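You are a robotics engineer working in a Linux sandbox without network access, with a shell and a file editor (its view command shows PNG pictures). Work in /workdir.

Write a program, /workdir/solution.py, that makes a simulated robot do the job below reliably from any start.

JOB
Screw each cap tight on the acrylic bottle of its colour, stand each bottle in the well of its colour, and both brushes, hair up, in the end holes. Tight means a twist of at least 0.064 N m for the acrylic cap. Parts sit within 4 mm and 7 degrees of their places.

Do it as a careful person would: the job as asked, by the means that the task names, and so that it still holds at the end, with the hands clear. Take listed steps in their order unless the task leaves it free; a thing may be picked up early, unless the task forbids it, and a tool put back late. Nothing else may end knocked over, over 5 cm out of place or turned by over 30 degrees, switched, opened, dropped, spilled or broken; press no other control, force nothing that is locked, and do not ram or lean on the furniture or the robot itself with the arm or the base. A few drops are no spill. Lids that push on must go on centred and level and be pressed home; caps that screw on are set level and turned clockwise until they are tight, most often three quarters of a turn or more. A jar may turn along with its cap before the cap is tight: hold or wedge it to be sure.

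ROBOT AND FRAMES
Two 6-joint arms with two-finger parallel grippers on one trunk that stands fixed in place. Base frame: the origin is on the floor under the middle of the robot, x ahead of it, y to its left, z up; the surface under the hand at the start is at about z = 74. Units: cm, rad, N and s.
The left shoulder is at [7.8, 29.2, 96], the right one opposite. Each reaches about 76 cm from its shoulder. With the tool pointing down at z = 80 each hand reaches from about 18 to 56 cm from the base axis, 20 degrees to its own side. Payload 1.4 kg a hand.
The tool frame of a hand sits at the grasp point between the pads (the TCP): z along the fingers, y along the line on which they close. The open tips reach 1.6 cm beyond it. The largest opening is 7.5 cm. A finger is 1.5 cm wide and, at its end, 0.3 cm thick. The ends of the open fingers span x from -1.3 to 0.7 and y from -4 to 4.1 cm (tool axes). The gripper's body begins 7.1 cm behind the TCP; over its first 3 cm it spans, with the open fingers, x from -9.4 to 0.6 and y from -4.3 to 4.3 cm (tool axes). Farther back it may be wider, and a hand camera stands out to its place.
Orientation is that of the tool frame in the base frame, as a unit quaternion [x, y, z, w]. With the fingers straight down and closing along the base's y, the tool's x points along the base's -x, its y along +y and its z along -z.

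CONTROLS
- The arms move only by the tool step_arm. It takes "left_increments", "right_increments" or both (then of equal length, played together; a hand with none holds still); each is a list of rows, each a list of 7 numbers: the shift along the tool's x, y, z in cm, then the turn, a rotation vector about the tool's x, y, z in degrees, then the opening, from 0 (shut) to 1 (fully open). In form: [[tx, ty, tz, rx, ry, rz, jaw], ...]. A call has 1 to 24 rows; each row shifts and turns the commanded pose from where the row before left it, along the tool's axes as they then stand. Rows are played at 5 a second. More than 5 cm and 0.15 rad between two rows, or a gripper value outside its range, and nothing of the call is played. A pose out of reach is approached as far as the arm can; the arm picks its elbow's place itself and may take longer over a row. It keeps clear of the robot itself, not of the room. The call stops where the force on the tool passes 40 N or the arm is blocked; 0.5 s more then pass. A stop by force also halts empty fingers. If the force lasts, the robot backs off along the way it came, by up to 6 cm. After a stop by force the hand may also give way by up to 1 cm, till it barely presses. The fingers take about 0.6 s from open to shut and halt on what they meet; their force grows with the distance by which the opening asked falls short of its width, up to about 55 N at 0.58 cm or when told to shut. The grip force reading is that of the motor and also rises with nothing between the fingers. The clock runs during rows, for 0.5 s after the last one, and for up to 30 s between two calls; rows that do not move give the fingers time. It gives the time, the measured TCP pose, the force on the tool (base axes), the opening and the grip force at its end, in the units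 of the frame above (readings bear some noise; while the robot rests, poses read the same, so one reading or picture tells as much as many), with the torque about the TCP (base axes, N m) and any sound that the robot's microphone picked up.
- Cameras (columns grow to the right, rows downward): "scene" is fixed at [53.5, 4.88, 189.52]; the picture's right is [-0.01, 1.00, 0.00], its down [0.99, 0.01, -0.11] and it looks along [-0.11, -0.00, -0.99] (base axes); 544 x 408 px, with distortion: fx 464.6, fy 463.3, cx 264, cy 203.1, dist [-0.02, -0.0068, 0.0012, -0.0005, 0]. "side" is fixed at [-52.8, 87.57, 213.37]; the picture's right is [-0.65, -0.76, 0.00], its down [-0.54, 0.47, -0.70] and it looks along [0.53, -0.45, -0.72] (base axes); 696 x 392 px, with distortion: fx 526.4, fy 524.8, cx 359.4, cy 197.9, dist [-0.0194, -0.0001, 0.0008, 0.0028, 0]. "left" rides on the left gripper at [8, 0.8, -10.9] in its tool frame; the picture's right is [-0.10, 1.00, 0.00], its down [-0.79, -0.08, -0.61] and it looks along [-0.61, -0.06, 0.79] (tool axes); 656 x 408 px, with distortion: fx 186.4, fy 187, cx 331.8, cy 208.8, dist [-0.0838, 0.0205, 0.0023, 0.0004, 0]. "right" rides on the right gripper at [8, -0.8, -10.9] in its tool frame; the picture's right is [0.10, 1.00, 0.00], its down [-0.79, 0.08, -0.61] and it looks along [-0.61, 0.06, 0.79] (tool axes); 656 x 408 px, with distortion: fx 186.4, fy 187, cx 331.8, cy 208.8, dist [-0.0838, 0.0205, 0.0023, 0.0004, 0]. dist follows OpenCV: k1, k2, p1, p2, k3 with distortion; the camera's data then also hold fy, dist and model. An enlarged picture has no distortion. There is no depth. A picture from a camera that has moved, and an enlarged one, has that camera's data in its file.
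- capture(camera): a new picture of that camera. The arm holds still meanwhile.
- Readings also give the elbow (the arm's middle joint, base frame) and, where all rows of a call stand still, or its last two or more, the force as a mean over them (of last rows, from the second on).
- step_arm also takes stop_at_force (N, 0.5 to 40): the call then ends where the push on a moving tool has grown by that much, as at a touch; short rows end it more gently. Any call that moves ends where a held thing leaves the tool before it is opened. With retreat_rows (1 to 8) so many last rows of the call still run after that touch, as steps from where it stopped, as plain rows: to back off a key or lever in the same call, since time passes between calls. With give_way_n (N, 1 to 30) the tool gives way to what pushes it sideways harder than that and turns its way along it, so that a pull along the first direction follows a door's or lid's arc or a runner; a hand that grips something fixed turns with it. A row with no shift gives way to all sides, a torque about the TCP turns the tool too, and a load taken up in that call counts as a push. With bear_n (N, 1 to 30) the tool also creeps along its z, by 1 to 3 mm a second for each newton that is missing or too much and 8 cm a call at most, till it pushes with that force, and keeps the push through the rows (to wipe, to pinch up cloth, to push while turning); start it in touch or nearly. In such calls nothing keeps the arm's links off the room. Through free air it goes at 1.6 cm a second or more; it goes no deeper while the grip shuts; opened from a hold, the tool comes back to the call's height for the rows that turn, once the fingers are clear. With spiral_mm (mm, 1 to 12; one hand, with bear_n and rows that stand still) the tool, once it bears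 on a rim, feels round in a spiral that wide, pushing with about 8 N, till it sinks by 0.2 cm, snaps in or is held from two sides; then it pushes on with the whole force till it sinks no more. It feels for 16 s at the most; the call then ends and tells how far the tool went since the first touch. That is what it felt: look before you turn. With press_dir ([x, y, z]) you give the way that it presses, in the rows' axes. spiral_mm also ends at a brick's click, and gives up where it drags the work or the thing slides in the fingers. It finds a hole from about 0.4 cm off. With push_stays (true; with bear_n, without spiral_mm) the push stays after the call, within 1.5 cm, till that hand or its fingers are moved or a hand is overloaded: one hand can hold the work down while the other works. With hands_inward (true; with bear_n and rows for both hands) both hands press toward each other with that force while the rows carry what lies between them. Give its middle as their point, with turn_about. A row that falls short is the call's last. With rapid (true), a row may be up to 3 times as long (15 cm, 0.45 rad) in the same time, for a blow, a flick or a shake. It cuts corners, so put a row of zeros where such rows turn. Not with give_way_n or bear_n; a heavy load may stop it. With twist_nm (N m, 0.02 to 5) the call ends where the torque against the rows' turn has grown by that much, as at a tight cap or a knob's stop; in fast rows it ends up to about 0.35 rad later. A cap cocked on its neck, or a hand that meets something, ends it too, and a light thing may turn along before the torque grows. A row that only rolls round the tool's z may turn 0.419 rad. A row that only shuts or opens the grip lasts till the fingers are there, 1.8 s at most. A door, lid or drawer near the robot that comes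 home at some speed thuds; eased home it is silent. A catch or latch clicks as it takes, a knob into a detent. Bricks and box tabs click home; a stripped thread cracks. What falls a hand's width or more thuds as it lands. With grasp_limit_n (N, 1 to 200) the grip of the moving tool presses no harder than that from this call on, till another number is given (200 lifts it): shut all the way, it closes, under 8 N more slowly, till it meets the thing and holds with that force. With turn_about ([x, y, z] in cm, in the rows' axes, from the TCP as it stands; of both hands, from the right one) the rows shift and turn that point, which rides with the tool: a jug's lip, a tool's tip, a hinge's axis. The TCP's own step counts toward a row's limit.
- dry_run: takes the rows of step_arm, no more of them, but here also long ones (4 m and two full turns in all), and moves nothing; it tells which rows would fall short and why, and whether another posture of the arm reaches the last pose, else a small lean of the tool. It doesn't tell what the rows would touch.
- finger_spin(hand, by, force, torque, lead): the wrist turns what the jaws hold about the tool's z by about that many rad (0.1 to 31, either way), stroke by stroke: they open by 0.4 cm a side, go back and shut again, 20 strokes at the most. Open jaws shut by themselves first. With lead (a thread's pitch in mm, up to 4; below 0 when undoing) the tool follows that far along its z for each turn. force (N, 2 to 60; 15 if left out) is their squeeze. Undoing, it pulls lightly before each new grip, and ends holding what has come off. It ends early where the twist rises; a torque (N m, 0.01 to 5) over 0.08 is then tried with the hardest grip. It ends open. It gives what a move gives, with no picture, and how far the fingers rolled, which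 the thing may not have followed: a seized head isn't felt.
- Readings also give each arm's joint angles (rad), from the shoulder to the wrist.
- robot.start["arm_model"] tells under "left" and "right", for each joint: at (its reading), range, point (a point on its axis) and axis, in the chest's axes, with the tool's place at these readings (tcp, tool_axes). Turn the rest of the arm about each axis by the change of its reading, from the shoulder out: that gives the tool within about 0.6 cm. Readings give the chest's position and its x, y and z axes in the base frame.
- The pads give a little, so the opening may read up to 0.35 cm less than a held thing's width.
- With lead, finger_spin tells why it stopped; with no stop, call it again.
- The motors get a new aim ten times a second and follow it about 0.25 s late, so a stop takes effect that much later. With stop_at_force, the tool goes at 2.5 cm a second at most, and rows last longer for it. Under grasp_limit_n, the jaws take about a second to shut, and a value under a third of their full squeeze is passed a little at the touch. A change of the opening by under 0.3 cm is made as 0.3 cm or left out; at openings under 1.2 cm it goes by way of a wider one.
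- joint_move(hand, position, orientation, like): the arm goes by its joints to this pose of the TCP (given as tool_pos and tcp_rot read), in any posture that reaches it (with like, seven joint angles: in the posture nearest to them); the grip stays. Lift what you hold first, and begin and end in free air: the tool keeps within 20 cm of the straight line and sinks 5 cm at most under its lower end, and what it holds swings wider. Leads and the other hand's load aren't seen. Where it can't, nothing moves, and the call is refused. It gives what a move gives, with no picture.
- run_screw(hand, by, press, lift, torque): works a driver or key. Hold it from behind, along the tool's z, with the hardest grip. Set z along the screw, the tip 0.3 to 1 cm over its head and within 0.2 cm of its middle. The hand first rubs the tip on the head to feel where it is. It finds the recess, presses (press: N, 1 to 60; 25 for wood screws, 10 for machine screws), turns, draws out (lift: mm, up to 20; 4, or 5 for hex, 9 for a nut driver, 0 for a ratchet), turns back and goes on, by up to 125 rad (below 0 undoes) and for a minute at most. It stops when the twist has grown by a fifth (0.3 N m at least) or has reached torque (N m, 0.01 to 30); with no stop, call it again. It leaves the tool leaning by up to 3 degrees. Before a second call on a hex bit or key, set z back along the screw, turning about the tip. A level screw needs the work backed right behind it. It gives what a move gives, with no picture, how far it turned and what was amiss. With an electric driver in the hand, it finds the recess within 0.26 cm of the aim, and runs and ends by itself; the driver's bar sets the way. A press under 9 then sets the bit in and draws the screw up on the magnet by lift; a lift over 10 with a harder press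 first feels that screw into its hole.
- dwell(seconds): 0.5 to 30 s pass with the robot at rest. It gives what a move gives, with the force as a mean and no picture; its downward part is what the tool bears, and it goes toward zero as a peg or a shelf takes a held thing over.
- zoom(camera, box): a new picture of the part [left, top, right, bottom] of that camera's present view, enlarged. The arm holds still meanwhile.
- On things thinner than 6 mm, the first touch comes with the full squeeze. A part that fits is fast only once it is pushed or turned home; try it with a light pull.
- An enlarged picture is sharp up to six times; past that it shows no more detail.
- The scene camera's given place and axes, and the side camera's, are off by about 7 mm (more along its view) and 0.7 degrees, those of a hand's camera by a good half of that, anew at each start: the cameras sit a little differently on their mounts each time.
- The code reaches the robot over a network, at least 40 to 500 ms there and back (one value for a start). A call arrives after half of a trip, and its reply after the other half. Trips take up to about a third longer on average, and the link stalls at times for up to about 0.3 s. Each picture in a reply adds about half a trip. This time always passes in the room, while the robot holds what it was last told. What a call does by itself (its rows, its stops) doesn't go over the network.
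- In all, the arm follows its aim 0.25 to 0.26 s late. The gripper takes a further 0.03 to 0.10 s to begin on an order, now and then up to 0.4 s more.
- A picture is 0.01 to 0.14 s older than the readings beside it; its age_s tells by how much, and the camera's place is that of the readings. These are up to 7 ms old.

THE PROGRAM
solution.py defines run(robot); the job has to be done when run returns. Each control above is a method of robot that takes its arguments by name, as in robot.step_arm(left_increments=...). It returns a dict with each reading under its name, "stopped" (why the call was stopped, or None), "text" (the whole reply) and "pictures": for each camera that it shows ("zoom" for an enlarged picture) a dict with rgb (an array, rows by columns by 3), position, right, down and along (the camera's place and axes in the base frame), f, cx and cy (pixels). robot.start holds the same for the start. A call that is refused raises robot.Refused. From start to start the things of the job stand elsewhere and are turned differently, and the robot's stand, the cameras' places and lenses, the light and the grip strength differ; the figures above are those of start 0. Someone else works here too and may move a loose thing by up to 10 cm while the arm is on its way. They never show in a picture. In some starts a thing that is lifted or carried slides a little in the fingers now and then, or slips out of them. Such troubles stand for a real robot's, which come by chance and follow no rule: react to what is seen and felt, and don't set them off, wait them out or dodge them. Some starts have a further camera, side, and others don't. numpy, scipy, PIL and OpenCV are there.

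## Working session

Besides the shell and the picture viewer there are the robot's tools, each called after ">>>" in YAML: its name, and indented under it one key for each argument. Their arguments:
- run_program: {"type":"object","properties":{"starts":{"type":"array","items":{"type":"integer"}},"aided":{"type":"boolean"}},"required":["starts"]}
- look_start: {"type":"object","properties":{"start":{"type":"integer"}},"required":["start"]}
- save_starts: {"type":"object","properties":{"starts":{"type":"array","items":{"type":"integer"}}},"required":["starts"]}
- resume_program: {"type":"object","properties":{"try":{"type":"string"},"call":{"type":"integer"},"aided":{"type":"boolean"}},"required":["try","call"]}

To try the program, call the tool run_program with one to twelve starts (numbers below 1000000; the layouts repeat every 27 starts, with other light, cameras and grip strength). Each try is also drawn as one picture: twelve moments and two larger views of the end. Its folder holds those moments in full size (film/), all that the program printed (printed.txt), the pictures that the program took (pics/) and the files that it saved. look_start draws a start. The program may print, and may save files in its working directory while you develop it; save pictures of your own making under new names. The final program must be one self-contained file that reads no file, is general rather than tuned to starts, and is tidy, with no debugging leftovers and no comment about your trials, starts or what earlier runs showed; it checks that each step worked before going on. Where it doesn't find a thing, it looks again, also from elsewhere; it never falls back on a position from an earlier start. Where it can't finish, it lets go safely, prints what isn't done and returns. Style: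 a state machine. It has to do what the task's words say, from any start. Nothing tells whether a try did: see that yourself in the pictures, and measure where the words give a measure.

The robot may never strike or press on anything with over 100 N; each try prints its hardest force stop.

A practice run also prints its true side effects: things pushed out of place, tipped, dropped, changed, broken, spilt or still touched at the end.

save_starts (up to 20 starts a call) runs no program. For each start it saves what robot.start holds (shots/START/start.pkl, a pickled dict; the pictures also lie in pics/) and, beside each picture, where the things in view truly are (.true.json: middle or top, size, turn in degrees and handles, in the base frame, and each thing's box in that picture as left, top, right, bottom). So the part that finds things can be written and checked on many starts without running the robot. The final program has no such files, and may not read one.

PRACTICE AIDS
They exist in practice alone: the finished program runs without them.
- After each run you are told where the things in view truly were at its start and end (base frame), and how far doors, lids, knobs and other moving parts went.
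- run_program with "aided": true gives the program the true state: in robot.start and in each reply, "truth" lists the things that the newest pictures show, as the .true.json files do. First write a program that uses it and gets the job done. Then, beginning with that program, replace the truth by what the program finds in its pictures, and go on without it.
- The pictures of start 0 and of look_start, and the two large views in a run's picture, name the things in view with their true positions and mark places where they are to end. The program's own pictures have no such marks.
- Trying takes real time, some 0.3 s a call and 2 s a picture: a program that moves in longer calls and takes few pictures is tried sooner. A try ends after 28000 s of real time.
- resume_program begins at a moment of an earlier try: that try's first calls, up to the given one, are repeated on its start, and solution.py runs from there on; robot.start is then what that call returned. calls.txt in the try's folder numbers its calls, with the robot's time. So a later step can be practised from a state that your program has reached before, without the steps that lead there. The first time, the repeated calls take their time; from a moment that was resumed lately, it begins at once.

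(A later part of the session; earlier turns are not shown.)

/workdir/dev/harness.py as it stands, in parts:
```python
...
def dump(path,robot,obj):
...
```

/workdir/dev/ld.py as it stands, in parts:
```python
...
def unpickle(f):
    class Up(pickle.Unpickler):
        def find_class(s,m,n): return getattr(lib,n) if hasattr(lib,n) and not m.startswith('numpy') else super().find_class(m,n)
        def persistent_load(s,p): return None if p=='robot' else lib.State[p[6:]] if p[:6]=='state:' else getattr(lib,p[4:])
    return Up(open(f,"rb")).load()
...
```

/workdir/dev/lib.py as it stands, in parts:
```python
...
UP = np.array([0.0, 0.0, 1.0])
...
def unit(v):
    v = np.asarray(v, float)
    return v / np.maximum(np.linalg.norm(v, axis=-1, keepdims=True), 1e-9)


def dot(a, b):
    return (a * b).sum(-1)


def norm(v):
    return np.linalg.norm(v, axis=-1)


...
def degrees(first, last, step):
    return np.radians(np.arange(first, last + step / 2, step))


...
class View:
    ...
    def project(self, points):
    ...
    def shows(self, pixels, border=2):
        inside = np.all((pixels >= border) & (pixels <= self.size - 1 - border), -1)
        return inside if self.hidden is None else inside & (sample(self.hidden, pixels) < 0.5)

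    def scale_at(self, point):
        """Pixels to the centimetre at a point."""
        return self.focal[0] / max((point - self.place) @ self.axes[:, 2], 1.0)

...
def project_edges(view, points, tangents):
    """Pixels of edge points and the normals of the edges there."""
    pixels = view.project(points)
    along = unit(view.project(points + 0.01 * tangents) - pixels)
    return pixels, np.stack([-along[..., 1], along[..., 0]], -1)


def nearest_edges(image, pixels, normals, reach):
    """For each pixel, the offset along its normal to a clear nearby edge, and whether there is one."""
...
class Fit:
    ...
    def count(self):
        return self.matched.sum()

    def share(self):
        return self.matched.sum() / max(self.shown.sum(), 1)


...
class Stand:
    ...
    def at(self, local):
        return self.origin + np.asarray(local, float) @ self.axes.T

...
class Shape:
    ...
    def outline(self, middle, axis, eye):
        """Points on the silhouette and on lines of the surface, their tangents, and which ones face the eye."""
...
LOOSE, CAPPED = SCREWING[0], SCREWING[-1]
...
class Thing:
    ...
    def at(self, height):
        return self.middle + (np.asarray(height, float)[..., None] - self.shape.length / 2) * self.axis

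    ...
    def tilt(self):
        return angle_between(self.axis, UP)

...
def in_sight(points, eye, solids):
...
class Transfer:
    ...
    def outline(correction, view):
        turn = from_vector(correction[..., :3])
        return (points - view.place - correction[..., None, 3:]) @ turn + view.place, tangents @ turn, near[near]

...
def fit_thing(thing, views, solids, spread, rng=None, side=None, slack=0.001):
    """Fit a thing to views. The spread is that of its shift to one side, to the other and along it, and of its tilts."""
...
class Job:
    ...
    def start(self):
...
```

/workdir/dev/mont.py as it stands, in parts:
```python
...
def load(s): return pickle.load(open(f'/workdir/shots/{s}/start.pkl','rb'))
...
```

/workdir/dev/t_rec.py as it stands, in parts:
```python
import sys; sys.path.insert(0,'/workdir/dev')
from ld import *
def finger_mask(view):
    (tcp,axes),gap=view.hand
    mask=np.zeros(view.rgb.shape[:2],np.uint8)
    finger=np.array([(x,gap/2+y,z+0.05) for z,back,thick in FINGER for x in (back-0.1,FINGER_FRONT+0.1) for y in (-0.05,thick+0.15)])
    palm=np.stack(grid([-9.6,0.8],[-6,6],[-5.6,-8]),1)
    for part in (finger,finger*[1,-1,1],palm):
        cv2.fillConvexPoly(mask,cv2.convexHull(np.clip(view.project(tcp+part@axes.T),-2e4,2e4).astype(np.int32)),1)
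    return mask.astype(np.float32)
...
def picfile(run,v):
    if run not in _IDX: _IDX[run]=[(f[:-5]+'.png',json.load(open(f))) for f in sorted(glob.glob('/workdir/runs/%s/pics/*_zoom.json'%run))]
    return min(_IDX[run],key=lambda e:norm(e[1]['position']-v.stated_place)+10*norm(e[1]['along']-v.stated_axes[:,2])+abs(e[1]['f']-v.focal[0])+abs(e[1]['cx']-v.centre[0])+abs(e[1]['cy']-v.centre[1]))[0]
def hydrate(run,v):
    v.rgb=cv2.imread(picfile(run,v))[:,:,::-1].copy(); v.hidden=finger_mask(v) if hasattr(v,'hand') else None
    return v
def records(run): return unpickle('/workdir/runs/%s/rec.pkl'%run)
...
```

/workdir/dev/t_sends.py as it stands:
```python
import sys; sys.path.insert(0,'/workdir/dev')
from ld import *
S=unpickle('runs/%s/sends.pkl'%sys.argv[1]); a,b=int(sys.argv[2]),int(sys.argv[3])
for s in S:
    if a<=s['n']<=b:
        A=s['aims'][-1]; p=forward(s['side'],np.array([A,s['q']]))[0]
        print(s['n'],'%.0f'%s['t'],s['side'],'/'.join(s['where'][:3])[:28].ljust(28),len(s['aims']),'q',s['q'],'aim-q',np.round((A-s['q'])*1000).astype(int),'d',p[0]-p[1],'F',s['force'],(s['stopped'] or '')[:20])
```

```bash
cd /workdir && cat > dev/t_bias.py <<'E'
import sys; sys.path.insert(0,'/workdir/dev')
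from t_rec import *
rows=[]
for s in (1,2,5,9,13,26):
    run='020_start%d'%s; R=records(run); seen=set()
    for r in R:
        v=r['views'][0]; th=r['out']
        if r['slack']>.01 or r['truth'] is None or r['share']<.7 or th.tilt()>.08 : continue
        kind=th.shape.name+('' if th.shape.rim is None else 'C')+('H' if r['side'] is not None else 'R')
        if (v.call,kind) in seen or (th.shape.rim is not None and th.shape is not CAPPED): continue
        if kind=='bottleCR' and r['truth'][1]['centre'][2]>79.3: continue
        seen.add((v.call,kind)); hydrate(run,v)
        true=replace(th,middle=th.middle-r['truth'][0])
        f=fit_thing(th,[v],r['solids'],(.5,.5,.5,.005,.005))
        ray=unit(true.middle-v.place); e=f.thing.middle-true.middle; side=unit(np.cross(ray,UP)); 
        rows.append((kind,s,v.call,th.paint,e@ray,e@side,e@np.cross(side,ray),norm(true.middle-v.place),f.fit.share(),f.fit.count(),np.degrees(np.arccos(-ray[2]))))
        del v.rgb
import itertools
rows.sort(key=lambda r:r[:2])
for k,g in itertools.groupby(rows,key=lambda r:r[:2]):
    a=np.array([x[4:] for x in g]); print(k,len(a),'mean',a.mean(0),'sd',a.std(0)[:3])
E
python3 dev/t_bias.py
```

```text
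('bottleCH', 1) 2 mean [-0.01  0.    0.27 14.61  0.92 53.5  55.49] sd [0.09 0.01 0.11]
('bottleCH', 2) 3 mean [-0.07  0.05  0.19 14.15  0.91 44.33 55.56] sd [0.01 0.13 0.05]
('bottleCH', 5) 8 mean [ 0.12 -0.03  0.04 15.41  0.89 50.12 67.77] sd [0.21 0.08 0.15]
('bottleCH', 13) 2 mean [ 0.04  0.03  0.16 14.44  0.89 31.   74.75] sd [0.   0.01 0.01]
('bottleCH', 26) 2 mean [ 0.07  0.12  0.08 15.47  0.89 47.5  33.52] sd [0.04 0.06 0.03]
('bottleCR', 1) 13 mean [-0.02 -0.08  0.05 18.63  0.84 69.08 26.83] sd [0.17 0.03 0.09]
('bottleCR', 2) 8 mean [-0.04  0.05  0.17 18.15  0.81 66.12 30.54] sd [0.15 0.07 0.13]
('bottleCR', 5) 13 mean [-0.04  0.02  0.15 17.89  0.86 70.08 31.97] sd [0.12 0.07 0.07]
('bottleCR', 13) 13 mean [ 0.08  0.05  0.16 18.06  0.89 70.23 32.69] sd [0.1  0.06 0.1 ]
('bottleCR', 26) 11 mean [-0.08  0.13 -0.   19.12  0.85 71.09 26.51] sd [0.16 0.06 0.07]
('bottleH', 1) 9 mean [-0.11 -0.01  0.19 15.19  0.74 50.89  9.09] sd [0.1  0.04 0.11]
('bottleH', 5) 6 mean [ 0.07 -0.01  0.08 13.98  0.83 45.17 43.68] sd [0.17 0.08 0.11]
('bottleH', 9) 2 mean [-0.11 -0.    0.12 14.93  0.82 49.5  31.5 ] sd [0.08 0.04 0.01]
('bottleH', 26) 6 mean [-0.16 -0.01 -0.04 15.27  0.82 39.5  37.24] sd [0.11 0.07 0.08]
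('bottleR', 1) 5 mean [-0.01 -0.04  0.04 18.57  0.73 45.6   8.89] sd [0.11 0.09 0.08]
('bottleR', 2) 5 mean [-0.1   0.05  0.06 18.14  0.76 55.4  45.82] sd [0.02 0.02 0.07]
('bottleR', 5) 11 mean [-0.09  0.05  0.22 17.11  0.81 60.91 38.83] sd [0.14 0.17 0.17]
('bottleR', 9) 5 mean [-0.15 -0.07  0.1  19.18  0.81 58.6  20.93] sd [0.1  0.06 0.1 ]
('bottleR', 13) 1 mean [ 0.06  0.02  0.1  17.5   0.74 53.   49.29] sd [0. 0. 0.]
('bottleR', 26) 4 mean [ 0.03  0.03  0.04 18.32  0.78 58.   39.9 ] sd [0.19 0.08 0.08]
('capH', 1) 8 mean [ 0.26 -0.07  0.   14.03  0.84 26.62 24.58] sd [0.25 0.05 0.08]
('capH', 2) 14 mean [ 0.13 -0.01  0.04 14.25  0.95 28.93 56.68] sd [0.12 0.08 0.13]
('capH', 5) 6 mean [ 0.1   0.04  0.11 14.33  0.9  26.67 57.38] sd [0.11 0.19 0.19]
('capH', 9) 5 mean [ 0.23 -0.    0.1  14.17  0.87 28.4  36.14] sd [0.09 0.1  0.04]
('capH', 13) 3 mean [ 0.1   0.09  0.17 14.15  0.91 30.   50.73] sd [0.09 0.03 0.1 ]
('capH', 26) 4 mean [ 0.03  0.12  0.03 15.61  0.85 27.5  45.46] sd [0.15 0.1  0.1 ]
('capR', 1) 6 mean [ 0.06 -0.09  0.07 17.14  0.9  41.33 16.36] sd [0.08 0.08 0.04]
('capR', 2) 6 mean [-0.04 -0.04  0.14 17.32  0.8  40.   46.18] sd [0.11 0.08 0.18]
('capR', 5) 5 mean [ 0.05  0.16  0.3  17.18  0.8  40.2  52.54] sd [0.05 0.13 0.15]
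('capR', 9) 3 mean [-0.   -0.07  0.07 17.13  0.85 43.33 29.96] sd [0.09 0.09 0.1 ]
('capR', 13) 1 mean [ 0.03 -0.11 -0.14 16.81  0.78 31.   66.66] sd [0. 0. 0.]
('capR', 26) 3 mean [ 0.06  0.09  0.03 18.43  0.82 42.   38.74] sd [0.07 0.09 0.11]
```

```bash
cd /workdir && python3 dev/t_rec.py 020_start9 113 && cp view/a.png view/b.png && python3 dev/t_rec.py 020_start1 121 && python3 - <<'E'
import cv2,numpy as np
a,b=cv2.imread('/workdir/view/b.png'),cv2.imread('/workdir/view/a.png')
print(a.shape,b.shape)
cv2.imwrite('/workdir/view/a.png',np.hstack([a[:,:840],b[:,:840]]))
E
```

```text
(420, 1680, 3) (420, 1680, 3)
```

View /workdir/view/a.png

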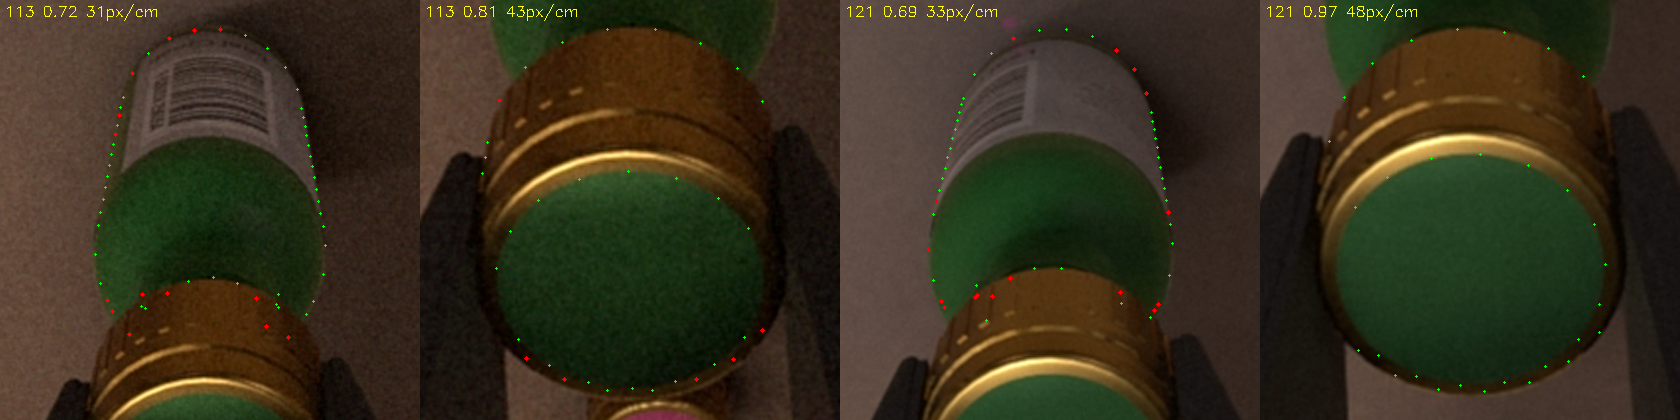

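```bash
cd /workdir && cat > dev/mk_close2.py <<'E'
import sys; sys.path.insert(0,'/workdir/dev')
from t_rec import *
out=[]
for run in sys.argv[2:]:
    R=records(run); seen=set()
    for r in sorted(R,key=lambda r:-r['share']):
        v=r['views'][0]; th=r['out']
        if r['slack']>.01 or r['truth'] is None: continue
        kind=th.shape.name+('' if th.shape.rim is None else 'C')+('H' if r['side'] is not None else 'R')
        key=(v.call,th.shape.name,r['side'] is None)
        if key in seen: continue
        seen.add(key)
        out.append(dict(run=run,kind=kind,file=picfile(run,v),view=v,guess=r['thing'],out=th,solids=r['solids'],side=r['side'],err=r['truth'][0],true=r['truth'][1],share=r['share']))
class Pk(pickle.Pickler):
    def persistent_id(s,o):
        if isinstance(o,Shape): return next('cls:'+k for k in ('CAP','BOTTLE','CAPPED','LOOSE','BRUSH','_S1','_S2') if getattr(lib,k) is o)
Pk(open(sys.argv[1],'wb')).dump(out); print(len(out))
E
python3 dev/mk_close2.py dev/close20.pkl 020_start{1,2,5,9,13,26}
cat > dev/t_res.py <<'E'
import sys; sys.path.insert(0,'/workdir/dev')
from t_rec import *
import copy,collections
D=unpickle('/workdir/dev/close20.pkl')
def wet(d):
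    v=copy.copy(d['view']); v.rgb=cv2.imread(d['file'])[:,:,::-1].copy(); v.hidden=finger_mask(v); return v
if __name__=='__main__':
  for kind in sys.argv[1:]:
    res=collections.defaultdict(list)
    for d in D:
        if d['kind']!=kind or d['share']<.7 or d['out'].tilt()>.1: continue
        v=wet(d); f=fit_thing(d['out'],[v],d['solids'],(.5,.5,.5,.005,.005)); th=f.thing; sh=th.shape
        p,t,u=sh.outline(th.middle,th.axis,v.place); px,n=project_edges(v,p,t)
        u=u&v.shows(px,4)&in_sight(p,v.place,d['solids']+[th]); off,found=nearest_edges(v.softened,px,n,4)
        h=(p-th.at(0))@th.axis; out=unit(p-th.at(h)); sign=np.sign(dot(v.project(p+.01*out)-px,n))
        near=dot(out,unit(v.place-p)*[1,1,0])>0
        for i in np.flatnonzero(u):
            key=('side',round(h[i]*2)/2,'') if i<sh.sides.shape[1] else ('rim',round(h[i],2),'near' if near[i] else 'far')
            res[key].append(off[i]*sign[i]/v.scale_at(p[i])*10 if found[i] else np.nan)
    print(kind)
    for k in sorted(res):
        a=np.array(res[k]); print('  ',k,len(a),'found %.2f'%np.isfinite(a).mean(),'mm: q25/50/75',np.nanpercentile(a,[25,50,75]))
E
python3 dev/t_res.py capH capR bottleR bottleH 2>&1 | grep -v Warn
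```

```text
260
capH
   ('rim', np.float64(0.0), 'near') 319 found 1.00 mm: q25/50/75 [-0.15 -0.    0.08]
   ('rim', np.float64(1.95), 'far') 117 found 1.00 mm: q25/50/75 [-0.31 -0.05  0.24]
   ('rim', np.float64(2.1), 'far') 159 found 1.00 mm: q25/50/75 [-0.17 -0.08  0.  ]
   ('rim', np.float64(2.11), 'far') 240 found 1.00 mm: q25/50/75 [-0.05  0.05  0.19]
   ('rim', np.float64(2.11), 'near') 276 found 1.00 mm: q25/50/75 [-0.14 -0.    0.1 ]
   ('side', 0.0, '') 41 found 1.00 mm: q25/50/75 [-0.08  0.01  0.1 ]
   ('side', 0.5, '') 27 found 1.00 mm: q25/50/75 [-0.09  0.01  0.12]
   ('side', 1.0, '') 6 found 1.00 mm: q25/50/75 [0.01 0.06 0.13]
   ('side', 1.5, '') 8 found 1.00 mm: q25/50/75 [-0.08  0.1   0.24]
   ('side', 2.0, '') 2 found 1.00 mm: q25/50/75 [-0.87 -0.59 -0.31]
capR
   ('rim', np.float64(-0.0), 'far') 2 found 1.00 mm: q25/50/75 [0.01 0.02 0.04]
   ('rim', np.float64(-0.0), 'near') 199 found 0.96 mm: q25/50/75 [-0.07  0.    0.06]
   ('rim', np.float64(1.95), 'far') 164 found 1.00 mm: q25/50/75 [-0.01  0.13  0.32]
   ('rim', np.float64(2.1), 'far') 63 found 1.00 mm: q25/50/75 [-0.12 -0.03  0.08]
   ('rim', np.float64(2.11), 'far') 227 found 1.00 mm: q25/50/75 [-0.19 -0.08  0.  ]
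   ('rim', np.float64(2.11), 'near') 191 found 1.00 mm: q25/50/75 [-0.08 -0.03  0.01]
   ('side', 0.0, '') 46 found 1.00 mm: q25/50/75 [0.   0.05 0.13]
   ('side', 0.5, '') 92 found 1.00 mm: q25/50/75 [0.04 0.09 0.15]
   ('side', 1.0, '') 46 found 1.00 mm: q25/50/75 [-0.06  0.1   0.21]
   ('side', 1.5, '') 94 found 1.00 mm: q25/50/75 [-0.26 -0.1   0.02]
   ('side', 2.0, '') 48 found 1.00 mm: q25/50/75 [-0.1  -0.01  0.08]
bottleR
   ('rim', np.float64(-0.0), 'near') 4 found 1.00 mm: q25/50/75 [-0.58 -0.4  -0.24]
   ('rim', np.float64(0.3), 'near') 263 found 1.00 mm: q25/50/75 [-0.35 -0.08  0.14]
   ('rim', np.float64(6.4), 'far') 157 found 1.00 mm: q25/50/75 [-0.23 -0.08  0.04]
   ('rim', np.float64(6.4), 'near') 11 found 1.00 mm: q25/50/75 [-0.12  0.08  0.15]
   ('rim', np.float64(6.9), 'far') 82 found 1.00 mm: q25/50/75 [-0.11  0.1   0.35]
   ('rim', np.float64(7.65), 'far') 59 found 1.00 mm: q25/50/75 [-0.03  0.14  0.36]
   ('rim', np.float64(8.8), 'far') 245 found 1.00 mm: q25/50/75 [-0.2  -0.08  0.01]
   ('rim', np.float64(8.81), 'far') 230 found 0.98 mm: q25/50/75 [0.01 0.18 0.6 ]
   ('rim', np.float64(8.81), 'near') 198 found 0.94 mm: q25/50/75 [0.01 0.09 0.22]
   ('side', 0.5, '') 54 found 1.00 mm: q25/50/75 [-0.12  0.02  0.15]
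   ('side', 1.0, '') 54 found 1.00 mm: q25/50/75 [-0.07  0.03  0.13]
   ('side', 1.5, '') 54 found 1.00 mm: q25/50/75 [-0.07  0.05  0.13]
   ('side', 2.0, '') 54 found 1.00 mm: q25/50/75 [-0.06  0.06  0.14]
   ('side', 2.5, '') 54 found 1.00 mm: q25/50/75 [-0.02  0.06  0.14]
   ('side', 3.0, '') 54 found 1.00 mm: q25/50/75 [-0.02  0.04  0.11]
   ('side', 3.5, '') 54 found 1.00 mm: q25/50/75 [-0.    0.05  0.17]
   ('side', 4.0, '') 54 found 1.00 mm: q25/50/75 [-0.12  0.    0.08]
   ('side', 4.5, '') 54 found 1.00 mm: q25/50/75 [-0.03  0.09  0.15]
   ('side', 5.0, '') 54 found 1.00 mm: q25/50/75 [-0.38 -0.04  0.12]
   ('side', 5.5, '') 54 found 1.00 mm: q25/50/75 [-0.37 -0.11  0.12]
   ('side', 6.0, '') 54 found 1.00 mm: q25/50/75 [-0.26 -0.07  0.05]
   ('side', 6.5, '') 50 found 1.00 mm: q25/50/75 [0.02 0.16 0.31]
   ('side', 7.0, '') 36 found 1.00 mm: q25/50/75 [0.29 0.68 0.91]
   ('side', 7.5, '') 4 found 1.00 mm: q25/50/75 [-0.31 -0.16  0.04]
   ('side', 8.0, '') 114 found 1.00 mm: q25/50/75 [-0.15  0.11  0.3 ]
   ('side', 8.5, '') 57 found 1.00 mm: q25/50/75 [-0.26 -0.06  0.18]
bottleH
   ('rim', np.float64(-0.0), 'near') 9 found 1.00 mm: q25/50/75 [0.04 0.07 0.14]
   ('rim', np.float64(0.3), 'far') 6 found 1.00 mm: q25/50/75 [-0.44 -0.29 -0.15]
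   ('rim', np.float64(0.3), 'near') 171 found 1.00 mm: q25/50/75 [-0.55 -0.03  0.18]
   ('rim', np.float64(6.4), 'far') 23 found 1.00 mm: q25/50/75 [-0.15 -0.06  0.06]
   ('rim', np.float64(6.9), 'far') 60 found 0.98 mm: q25/50/75 [-0.59 -0.12  0.17]
   ('rim', np.float64(7.65), 'far') 44 found 0.98 mm: q25/50/75 [-0.37 -0.04  0.24]
   ('rim', np.float64(8.8), 'far') 164 found 1.00 mm: q25/50/75 [-0.38 -0.1   0.13]
   ('rim', np.float64(8.81), 'far') 161 found 1.00 mm: q25/50/75 [-0.09  0.1   0.4 ]
   ('rim', np.float64(8.81), 'near') 135 found 1.00 mm: q25/50/75 [-0.15 -0.    0.19]
   ('side', 0.0, '') 6 found 1.00 mm: q25/50/75 [-0.03  0.07  0.19]
   ('side', 0.5, '') 44 found 1.00 mm: q25/50/75 [-0.39 -0.18  0.09]
   ('side', 1.0, '') 44 found 1.00 mm: q25/50/75 [-0.33 -0.18  0.02]
   ('side', 1.5, '') 44 found 1.00 mm: q25/50/75 [-0.22 -0.1   0.03]
   ('side', 2.0, '') 44 found 0.98 mm: q25/50/75 [-0.18 -0.06  0.04]
   ('side', 2.5, '') 41 found 1.00 mm: q25/50/75 [-0.14 -0.    0.09]
   ('side', 3.0, '') 37 found 1.00 mm: q25/50/75 [-0.15 -0.05  0.11]
   ('side', 3.5, '') 29 found 1.00 mm: q25/50/75 [-0.03  0.08  0.19]
   ('side', 4.0, '') 24 found 1.00 mm: q25/50/75 [-0.16  0.09  0.21]
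   ('side', 4.5, '') 21 found 1.00 mm: q25/50/75 [-0.14  0.13  0.25]
   ('side', 5.0, '') 18 found 1.00 mm: q25/50/75 [0.02 0.11 0.21]
   ('side', 5.5, '') 14 found 1.00 mm: q25/50/75 [-0.04  0.07  0.24]
   ('side', 6.0, '') 10 found 1.00 mm: q25/50/75 [0.07 0.13 0.2 ]
   ('side', 6.5, '') 11 found 1.00 mm: q25/50/75 [-0.59  0.09  0.28]
   ('side', 7.0, '') 8 found 1.00 mm: q25/50/75 [0.36 0.56 0.76]
   ('side', 7.5, '') 7 found 1.00 mm: q25/50/75 [0.12 0.39 0.88]
   ('side', 8.0, '') 84 found 1.00 mm: q25/50/75 [-0.59 -0.03  0.15]
   ('side', 8.5, '') 37 found 0.97 mm: q25/50/75 [-0.22  0.03  0.23]
```

```bash
cd /workdir && for s in 1 2 13 26; do echo == $s; grep "stroke\|placed.*) (" runs/020_start$s/log.txt | cut -c1-150; done; python3 dev/t_sends.py 020_start5 238 282 | cut -c1-190
```

```text
== 1
    placed the bottle of well 1 [32.5  29.54 74.65]  ([31.4, 28.3, 84.0], -22.0, 0) ([31.4, 28.3, 79.0], 83.0, 0)
    stroke 149 of 150 stopped False ([31.4, 28.3, 84.0], -22.0, 0) ([31.4, 28.3, 79.0], 83.0, 0)
    stroke 149 of 150 stopped False ([31.4, 28.0, 83.8], -173.0, 0) ([31.4, 28.0, 79.0], 82.0, 0)
    stroke 149 of 150 stopped False ([31.5, 27.8, 83.7], 37.0, 0) ([31.5, 27.8, 79.0], 81.0, 0)
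    stroke 59 of 60 stopped False ([31.6, 27.8, 83.6], -113.0, 0) ([31.6, 27.8, 79.0], 80.0, 0)
    stroke 49 of 50 stopped False ([31.7, 27.8, 83.5], -173.0, 0) ([31.7, 27.8, 79.0], 80.0, 0)
    stroke 100 of 100 stopped False ([31.7, 27.8, 83.5], 137.0, 0) ([31.7, 27.8, 79.0], 80.0, 0)
    stroke 61 of 150 stopped True ([31.7, 27.8, 83.4], 37.0, 0) ([31.7, 27.8, 79.0], 79.0, 0)
    stroke 29 of 30 stopped False ([31.7, 27.7, 83.4], -23.0, 0) ([31.7, 27.7, 79.0], 80.0, 0)
    stroke 4 of 150 stopped True ([31.8, 27.9, 83.4], -53.0, 0) ([31.8, 27.9, 79.0], 52.0, 0)
    stroke 3 of 30 stopped True ([31.8, 27.8, 83.4], -57.0, 0) ([31.8, 27.8, 79.0], 48.0, 0)
== 2
    placed the bottle of well 1 [49.88 33.4  74.73]  ([50.6, 33.1, 84.0], 130.0, 0) ([50.6, 33.1, 79.0], 90.0, 0)
    stroke 150 of 150 stopped False ([50.6, 33.1, 84.0], 130.0, 0) ([50.6, 33.1, 79.0], 90.0, 0)
    stroke 149 of 150 stopped False ([50.5, 33.1, 83.8], -20.0, 0) ([50.5, 33.1, 79.0], 88.0, 0)
    stroke 150 of 150 stopped False ([50.4, 33.3, 83.7], -170.0, 0) ([50.4, 33.3, 79.0], 85.0, 0)
    stroke 59 of 60 stopped False ([50.7, 33.4, 83.6], 39.0, 0) ([50.7, 33.4, 79.0], 82.0, 0)
    stroke 49 of 50 stopped False ([50.5, 33.8, 83.6], -21.0, 0) ([50.5, 33.8, 79.0], 81.0, 0)
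    stroke 100 of 100 stopped False ([50.5, 33.9, 83.5], -71.0, 0) ([50.5, 33.9, 79.0], 80.0, 0)
    stroke 128 of 150 stopped True ([50.6, 34.1, 83.4], -172.0, 0) ([50.6, 34.1, 79.0], 77.0, 0)
    stroke 29 of 30 stopped True ([49.7, 33.8, 83.5], 60.0, 5) ([49.4, 34.0, 79.1], 12.0, 5)
== 13
    placed the bottle of well 1 [38.93 24.12 74.75]  ([38.1, 23.0, 84.0], 121.0, 0) ([38.1, 23.0, 79.0], 17.0, 0)
    stroke 149 of 150 stopped False ([38.1, 23.0, 84.0], 121.0, 0) ([38.1, 23.0, 79.0], 17.0, 0)
    stroke 149 of 150 stopped False ([37.8, 23.2, 83.8], -29.0, 0) ([37.8, 23.2, 79.0], 15.0, 0)
    stroke 3 of 150 stopped True ([37.8, 23.7, 83.7], -180.0, 0) ([37.8, 23.7, 79.0], 14.0, 0)
    stroke 29 of 30 stopped False ([37.8, 23.7, 83.7], 178.0, 0) ([37.8, 23.7, 79.0], 15.0, 0)
    stroke 149 of 150 stopped False ([37.7, 23.6, 83.7], 148.0, 0) ([37.7, 23.6, 79.0], 14.0, 0)
    stroke 16 of 150 stopped True ([37.7, 23.9, 83.6], -2.0, 0) ([37.7, 23.9, 79.0], 12.0, 0)
    stroke 29 of 30 stopped False ([37.6, 23.9, 83.6], -18.0, 0) ([37.6, 23.9, 79.0], 12.0, 0)
    stroke 149 of 150 stopped False ([37.5, 23.8, 83.5], -48.0, 0) ([37.5, 23.8, 79.0], 11.0, 0)
    stroke 36 of 70 stopped True ([37.3, 24.1, 83.4], 162.0, 0) ([37.3, 24.1, 79.0], 11.0, 0)
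    stroke 15 of 30 stopped True ([37.3, 24.1, 83.4], 127.0, 0) ([37.3, 24.1, 79.0], 11.0, 0)
== 26
    placed the bottle of well 1 [ 31.52 -32.13  74.59]  ([32.6, -33.7, 84.0], 78.0, 0) ([32.6, -33.7, 79.0], -10.0, 0)
    stroke 149 of 150 stopped False ([32.6, -33.7, 84.0], 78.0, 0) ([32.6, -33.7, 79.0], -10.0, 0)
    stroke 150 of 150 stopped False ([32.5, -33.6, 83.8], -73.0, 0) ([32.5, -33.6, 79.0], -12.0, 0)
    stroke 150 of 150 stopped False ([32.4, -33.6, 83.7], 137.0, 0) ([32.4, -33.6, 79.0], -13.0, 0)
    stroke 149 of 150 stopped False ([32.2, -33.5, 83.6], -12.0, 0) ([32.2, -33.5, 79.0], -14.0, 0)
    stroke 117 of 150 stopped True ([32.1, -33.5, 83.5], -163.0, 0) ([32.1, -33.5, 79.0], -17.0, 0)
    stroke 28 of 30 stopped False ([32.0, -33.4, 83.4], 81.0, 0) ([32.0, -33.4, 79.0], -17.0, 0)
    stroke 3 of 50 stopped True ([32.1, -33.2, 83.4], 51.0, 0) ([32.1, -33.2, 79.0], -37.0, 0)
    stroke 28 of 30 stopped False ([32.0, -33.2, 83.4], 48.0, 0) ([32.0, -33.2, 79.0], -40.0, 0)
    stroke 3 of 80 stopped True ([31.8, -33.5, 83.4], 19.0, 0) ([31.8, -33.5, 79.0], -69.0, 0)
    stroke 4 of 30 stopped True ([31.7, -33.6, 83.4], 16.0, 0) ([31.7, -33.6, 79.0], -72.0, 0)
238 452 1 follow/glide/close_on        3 q [0.13 0.47 1.8  0.91 1.57 1.15] aim-q [  0  -1 -10   9 -10 -11] d [ 0.09 -0.15  0.31] F [ 0.1 -0.9 -1.5] 
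239 453 1 settle/close_on/tighten      3 q [0.13 0.47 1.79 0.91 1.56 1.14] aim-q [  0   5 -11   9  -8  -6] d [ 0.09 -0.15  0.14] F [-5.9 -0.2 -0.1] 
240 454 1 settle/close_on/tighten      3 q [0.13 0.47 1.79 0.91 1.56 1.14] aim-q [ 1  6 -9  9 -9 -7] d [-0.   -0.16  0.06] F [-6.   0.9  0.3] 
241 456 1 grip/close_on/tighten        2 q [0.13 0.47 1.78 0.91 1.56 1.14] aim-q [ 3  3 -6  6 -5 -3] d [-0.01 -0.18  0.06] F [-0.1 -0.6  0.8] 
242 457 1 follow/stroke/tighten        3 q [0.13 0.47 1.8  0.9  1.57 1.14] aim-q [  1  25   6 -26  48  14] d [ 0.24  0.74 -1.17] F [ 0.3  1.1 25. ] 
243 458 1 stroke/tighten/tighten       22 q [0.13 0.49 1.77 0.91 1.56 1.03] aim-q [  230   -17    80   -51   -53 -2277] d [-0.82 -0.6  -1.5 ] F [ 4.3  0.4 10.2] stopped in row 3 (le
244 459 1 grip/stroke/tighten          2 q [0.14 0.49 1.77 0.91 1.56 1.06] aim-q [ -2  -4  -3  -2  -6 -34] d [0.08 0.05 0.21] F [-2.9  0.9  1.8] 
246 461 1 follow/stroke/tighten        3 q [0.13 0.48 1.78 0.91 1.57 1.15] aim-q [ -1  -6   5 -10   4   7] d [0.17 0.05 0.05] F [ 5.7 -1.2 -1.4] 
248 463 1 follow/glide/close_on        3 q [0.13 0.47 1.79 0.92 1.56 1.15] aim-q [ 0 -2  0  7 -8  5] d [-0.14 -0.13  0.13] F [ 6.7 -0.5 -1.3] 
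249 464 1 settle/close_on/tighten      3 q [0.13 0.47 1.79 0.92 1.56 1.15] aim-q [ 0  3 -5  9 -7  5] d [-0.06 -0.13  0.05] F [-4.4  1.3 -0.8] 
250 466 1 settle/close_on/tighten      3 q [0.13 0.47 1.78 0.92 1.56 1.15] aim-q [-1  3 -1  3 -8  5] d [-0.06 -0.09 -0.04] F [-6.2  2.   0.4] 
251 467 1 grip/close_on/tighten        2 q [0.13 0.47 1.78 0.93 1.56 1.15] aim-q [ 0 -1  5 -2 -5  6] d [-0.09 -0.08 -0.05] F [-6.7  1.1 -0.1] 
252 469 1 follow/stroke/tighten        3 q [0.13 0.47 1.79 0.91 1.57 1.15] aim-q [ -1  17  18 -35  49   8] d [ 0.15  0.84 -1.17] F [ 1.9 -0.1 22.9] 
253 471 1 stroke/tighten/tighten       5 q [0.17 0.53 1.7  0.94 1.56 0.67] aim-q [  4  25   8 -33  29 -19] d [ 0.2   0.39 -1.17] F [ 3.   0.8 25.2] 
254 473 1 follow/stroke/tighten        3 q [0.17 0.53 1.69 0.95 1.56 0.67] aim-q [  3  -4   3   2   7 -10] d [-0.13  0.07  0.06] F [-3.9  0.6 -3. ] 
255 474 1 grip/stroke/tighten          2 q [0.17 0.53 1.69 0.95 1.56 0.67] aim-q [  4  -5   4   3   8 -11] d [-0.17  0.07  0.08] F [ 0.1 -0.1  0.3] 
256 476 1 follow/stroke/tighten        7 q [0.13 0.47 1.78 0.92 1.57 1.15] aim-q [  0  -7   5 -10   4  10] d [0.17 0.04 0.07] F [ 5.6  0.4 -1.9] 
258 478 1 follow/glide/close_on        3 q [0.12 0.47 1.79 0.91 1.56 1.15] aim-q [ -1   4   1  -6  -8 -13] d [-0.   -0.09 -0.14] F [ 0.6 -0.7  2.8] 
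259 479 1 grip/close_on/tighten        2 q [0.12 0.47 1.79 0.9  1.56 1.15] aim-q [ -1   4   1  -5  -8 -13] d [-0.   -0.08 -0.12] F [0.4 0.  3.3] 
260 481 1 follow/stroke/tighten        3 q [0.12 0.48 1.8  0.9  1.56 1.14] aim-q [  2  23   8 -15  41  -8] d [-0.18  0.65 -1.09] F [ 0.1  2.  25.2] 
261 488 1 stroke/tighten/tighten       16 q [ 0.31  0.54  1.71  0.94  1.54 -0.56] aim-q [  1  19  14 -61 -21 -37] d [ 0.7  -0.51 -1.16] F [ 1.3 -2.8 24.9] 
262 489 1 follow/stroke/tighten        3 q [ 0.31  0.53  1.7   0.94  1.55 -0.58] aim-q [ -2  -2  -3 -15  15 -16] d [0.61 0.22 0.07] F [ 5.8 -4.2 -0.2] 
263 491 1 grip/stroke/tighten          2 q [ 0.31  0.53  1.7   0.94  1.55 -0.58] aim-q [ -3  -2  -3 -15  17 -16] d [0.63 0.26 0.08] F [-4.9  1.2 -0.4] 
264 496 1 follow/stroke/tighten        20 q [0.12 0.48 1.78 0.91 1.57 1.14] aim-q [-1 -9  9 -9  3 11] d [0.07 0.05 0.08] F [ 5.  -1.  -0.9] 
266 497 1 follow/glide/close_on        3 q [0.13 0.46 1.81 0.9  1.56 1.15] aim-q [  0 -10   8  -8  -4   8] d [ 0.06 -0.09  0.18] F [ 1.6  1.  -0.2] 
267 499 1 settle/close_on/tighten      3 q [0.13 0.45 1.82 0.89 1.56 1.15] aim-q [-3 -2 -1 -2  6  7] d [0.17 0.16 0.07] F [ 6.5 -0.9 -1.7] 
268 500 1 grip/close_on/tighten        2 q [0.13 0.45 1.82 0.89 1.56 1.15] aim-q [-2 -3 -1 -2  6  7] d [0.16 0.13 0.07] F [3.7 0.1 0.5] 
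269 501 1 follow/stroke/tighten        3 q [0.13 0.47 1.82 0.9  1.56 1.15] aim-q [ -1  21  12 -19  56 -10] d [-0.16  1.02 -1.15] F [-0.2  1.1 26.1] 
270 502 1 stroke/tighten/tighten       8 q [0.13 0.48 1.79 0.91 1.56 1.1 ] aim-q [  75   98  -90  -16   17 -759] d [ 0.03  0.19 -1.48] F [5.8 0.3 6.2] stopped in row 3 (le
271 503 1 grip/stroke/tighten          2 q [0.13 0.47 1.8  0.91 1.56 1.11] aim-q [  1   3 -11   3   1 -13] d [ 0.21 -0.01  0.11] F [ 2.6 -0.5  0.7] 
273 506 1 follow/stroke/tighten        3 q [0.13 0.46 1.82 0.9  1.56 1.15] aim-q [ 0 -4 -2 -8  8 10] d [0.34 0.08 0.1 ] F [ 6.2 -1.3 -0.9] 
275 507 1 follow/glide/close_on        3 q [0.13 0.46 1.81 0.9  1.57 1.15] aim-q [ 2  6 -6  8  7  8] d [-0.01  0.04 -0.08] F [-1.5  0.4  0.4] 
276 508 1 settle/close_on/tighten      3 q [0.13 0.46 1.8  0.91 1.57 1.15] aim-q [2 2 1 3 7 7] d [-0.11  0.06 -0.11] F [-3.9  0.   0.4] 
277 510 1 grip/close_on/tighten        2 q [0.13 0.46 1.8  0.91 1.57 1.15] aim-q [-2  3 -1  4  4  4] d [-0.07  0.14 -0.1 ] F [ 5.3 -1.4  3.2] 
278 511 1 follow/stroke/tighten        3 q [0.13 0.46 1.82 0.89 1.56 1.15] aim-q [  1  23  10 -30  44  -8] d [ 0.11  0.69 -1.17] F [ 0.7  0.  23.4] 
279 512 1 stroke/tighten/tighten       5 q [0.13 0.47 1.8  0.9  1.55 1.09] aim-q [  41   82  -65  -10   40 -437] d [ 0.02  0.52 -1.49] F [4.8 0.3 9.1] stopped in row 3 (le
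280 513 1 grip/stroke/tighten          2 q [0.13 0.47 1.81 0.91 1.55 1.11] aim-q [  1   1  -8  -4   0 -24] d [0.24 0.   0.1 ] F [0.7 0.2 1.7] 
282 515 1 follow/stroke/tighten        3 q [0.13 0.47 1.8  0.9  1.56 1.15] aim-q [ -1 -10   7 -13   7   9] d [0.23 0.11 0.1 ] F [ 5.  -0.1 -2.1] 
```

```bash
cd /workdir && python3 dev/t_sends.py 020_start13 150 166 | cut -c1-190; python3 - <<'E'
import pickle
st=pickle.load(open('/workdir/shots/0/start.pkl','rb'))
for j in st['arm_model']['right']['joints'] if 'joints' in st['arm_model']['right'] else st['arm_model']['right'].items(): print(j)
E
```

```text
150 317 -1 follow/move/bring            4 q [1.04 0.96 0.93 0.5  1.56 0.03] aim-q [ -1   2   7 -18  -7  -9] d [ 0.09  0.18 -0.13] F [0.9 1.2 2.6] 
152 319 -1 follow/glide/lower           4 q [1.04 0.97 0.97 0.45 1.56 0.03] aim-q [ -1   1   9 -18  -8  -2] d [ 0.04  0.16 -0.13] F [-0.9 -2.1  2.5] 
153 320 -1 settle/lower/place           3 q [1.04 0.96 0.97 0.45 1.56 0.03] aim-q [ -2  -3  12 -24  -8   0] d [0.11 0.19 0.05] F [-4.8 -9.1 -0.3] 
154 322 -1 settle/lower/place           3 q [1.04 0.96 0.99 0.43 1.56 0.03] aim-q [  0  -5   1 -12  -5  -2] d [0.07 0.27 0.45] F [-1.6 -3.2 -2.8] 
155 323 -1 settle/lower/place           3 q [1.04 0.96 1.   0.43 1.56 0.03] aim-q [  1  -1 -14  12  -2  -1] d [-0.06  0.14  0.43] F [ 3.3  6.3 -1.4] 
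156 324 -1 settle/lower/place           3 q [1.04 0.96 0.97 0.45 1.56 0.03] aim-q [ 1  5  0  7  5 -1] d [-0.07 -0.17 -0.38] F [ 0.6 -0.3  1.5] 
157 326 -1 settle/lower/place           3 q [1.04 0.96 0.98 0.45 1.56 0.03] aim-q [ 1  4 -5  5  6  0] d [ 0.04 -0.05 -0.12] F [1.8 2.4 2.5] 
158 327 -1 settle/lower/place           3 q [1.04 0.97 0.97 0.45 1.56 0.03] aim-q [ 1  0 11 -9  5  1] d [-0.02 -0.06 -0.29] F [0.5 0.8 3.1] 
159 329 -1 settle/lower/place           3 q [1.04 0.96 0.98 0.44 1.56 0.03] aim-q [ 0 -3  5 -8  6  1] d [0.1  0.02 0.1 ] F [0.1 0.3 0.1] 
160 331 -1 follow/glide/lower           4 q [1.04 0.97 1.   0.43 1.56 0.03] aim-q [  0   4   2 -22   4   4] d [ 0.23  0.29 -0.05] F [ -6.7 -10.6  -0.9] 
161 332 -1 follow/glide/lower           3 q [1.04 0.97 1.02 0.38 1.56 0.03] aim-q [ 2 19 -7 59 -5 -5] d [-0.77 -1.01 -1.64] F [ 2.4  4.4 10.7] 
162 334 -1 grip/let_go/place            2 q [1.04 0.97 1.01 0.39 1.56 0.03] aim-q [ 2 21 -2 58 -8 -6] d [-0.89 -1.07 -1.9 ] F [2.5 2.9 0.8] right hand out of re
163 336 -1 follow/glide/let_go          6 q [1.04 0.8  1.31 0.27 1.56 0.03] aim-q [  -4   33 -149  101   -7   -7] d [0.95 1.29 2.41] F [ 4.9  8.6 -1.9] 
165 342 -1 follow/park/move             22 q [-0.14  0.45  1.54  0.72  1.56 -0.01] aim-q [  23   14 -105  100   10   17] d [0.54 0.85 2.09] F [ 1.8 -0.4 -3.2] 
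166 347 -1 follow/park/move             21 q [-1.59  0.13  1.68  1.33  1.58 -0.04] aim-q [ 19 -48 -23  78   0  25] d [0.62 1.49 1.95] F [-1.3 -5.8  1.6] 
('at', [0.75573, 0.26721, 0.0, 1.52524, 1.34094, 1.57289, 0.74595])
('range', [[-2.58309, 3.01942], [-1.53589, 2.05949], [0.0, 0.0], [0.03491, 3.05433], [-1.53589, 1.53589], [0.03491, 3.10669], [-2.05949, 2.05949]])
('point', [[6.0, -30.0, -4.09], [7.45, -28.63, 0.0], [7.45, -28.63, 0.0], [12.53, -23.84, 25.46], [30.88, -6.55, 25.93], [33.8, -3.8, 18.56], [30.95, -6.49, 15.0]])
('axis', [[0.0, 0.0, 1.0], [-0.6859, 0.7277, 0.0], [0.0, 0.0, 0.0], [-0.6859, 0.7277, 0.0], [-0.6859, 0.7277, 0.0], [-0.7277, -0.6858, -0.0083], [0.0075, 0.0042, -1.0]])
('slides', [False, False, False, False, False, False, False])
('tcp', [26.65, -6.48, 1.87])
('tool_axes', [[-0.9999, -0.0099, -0.0076], [-0.0099, 0.9999, 0.0041], [0.0075, 0.0042, -1.0]])
```

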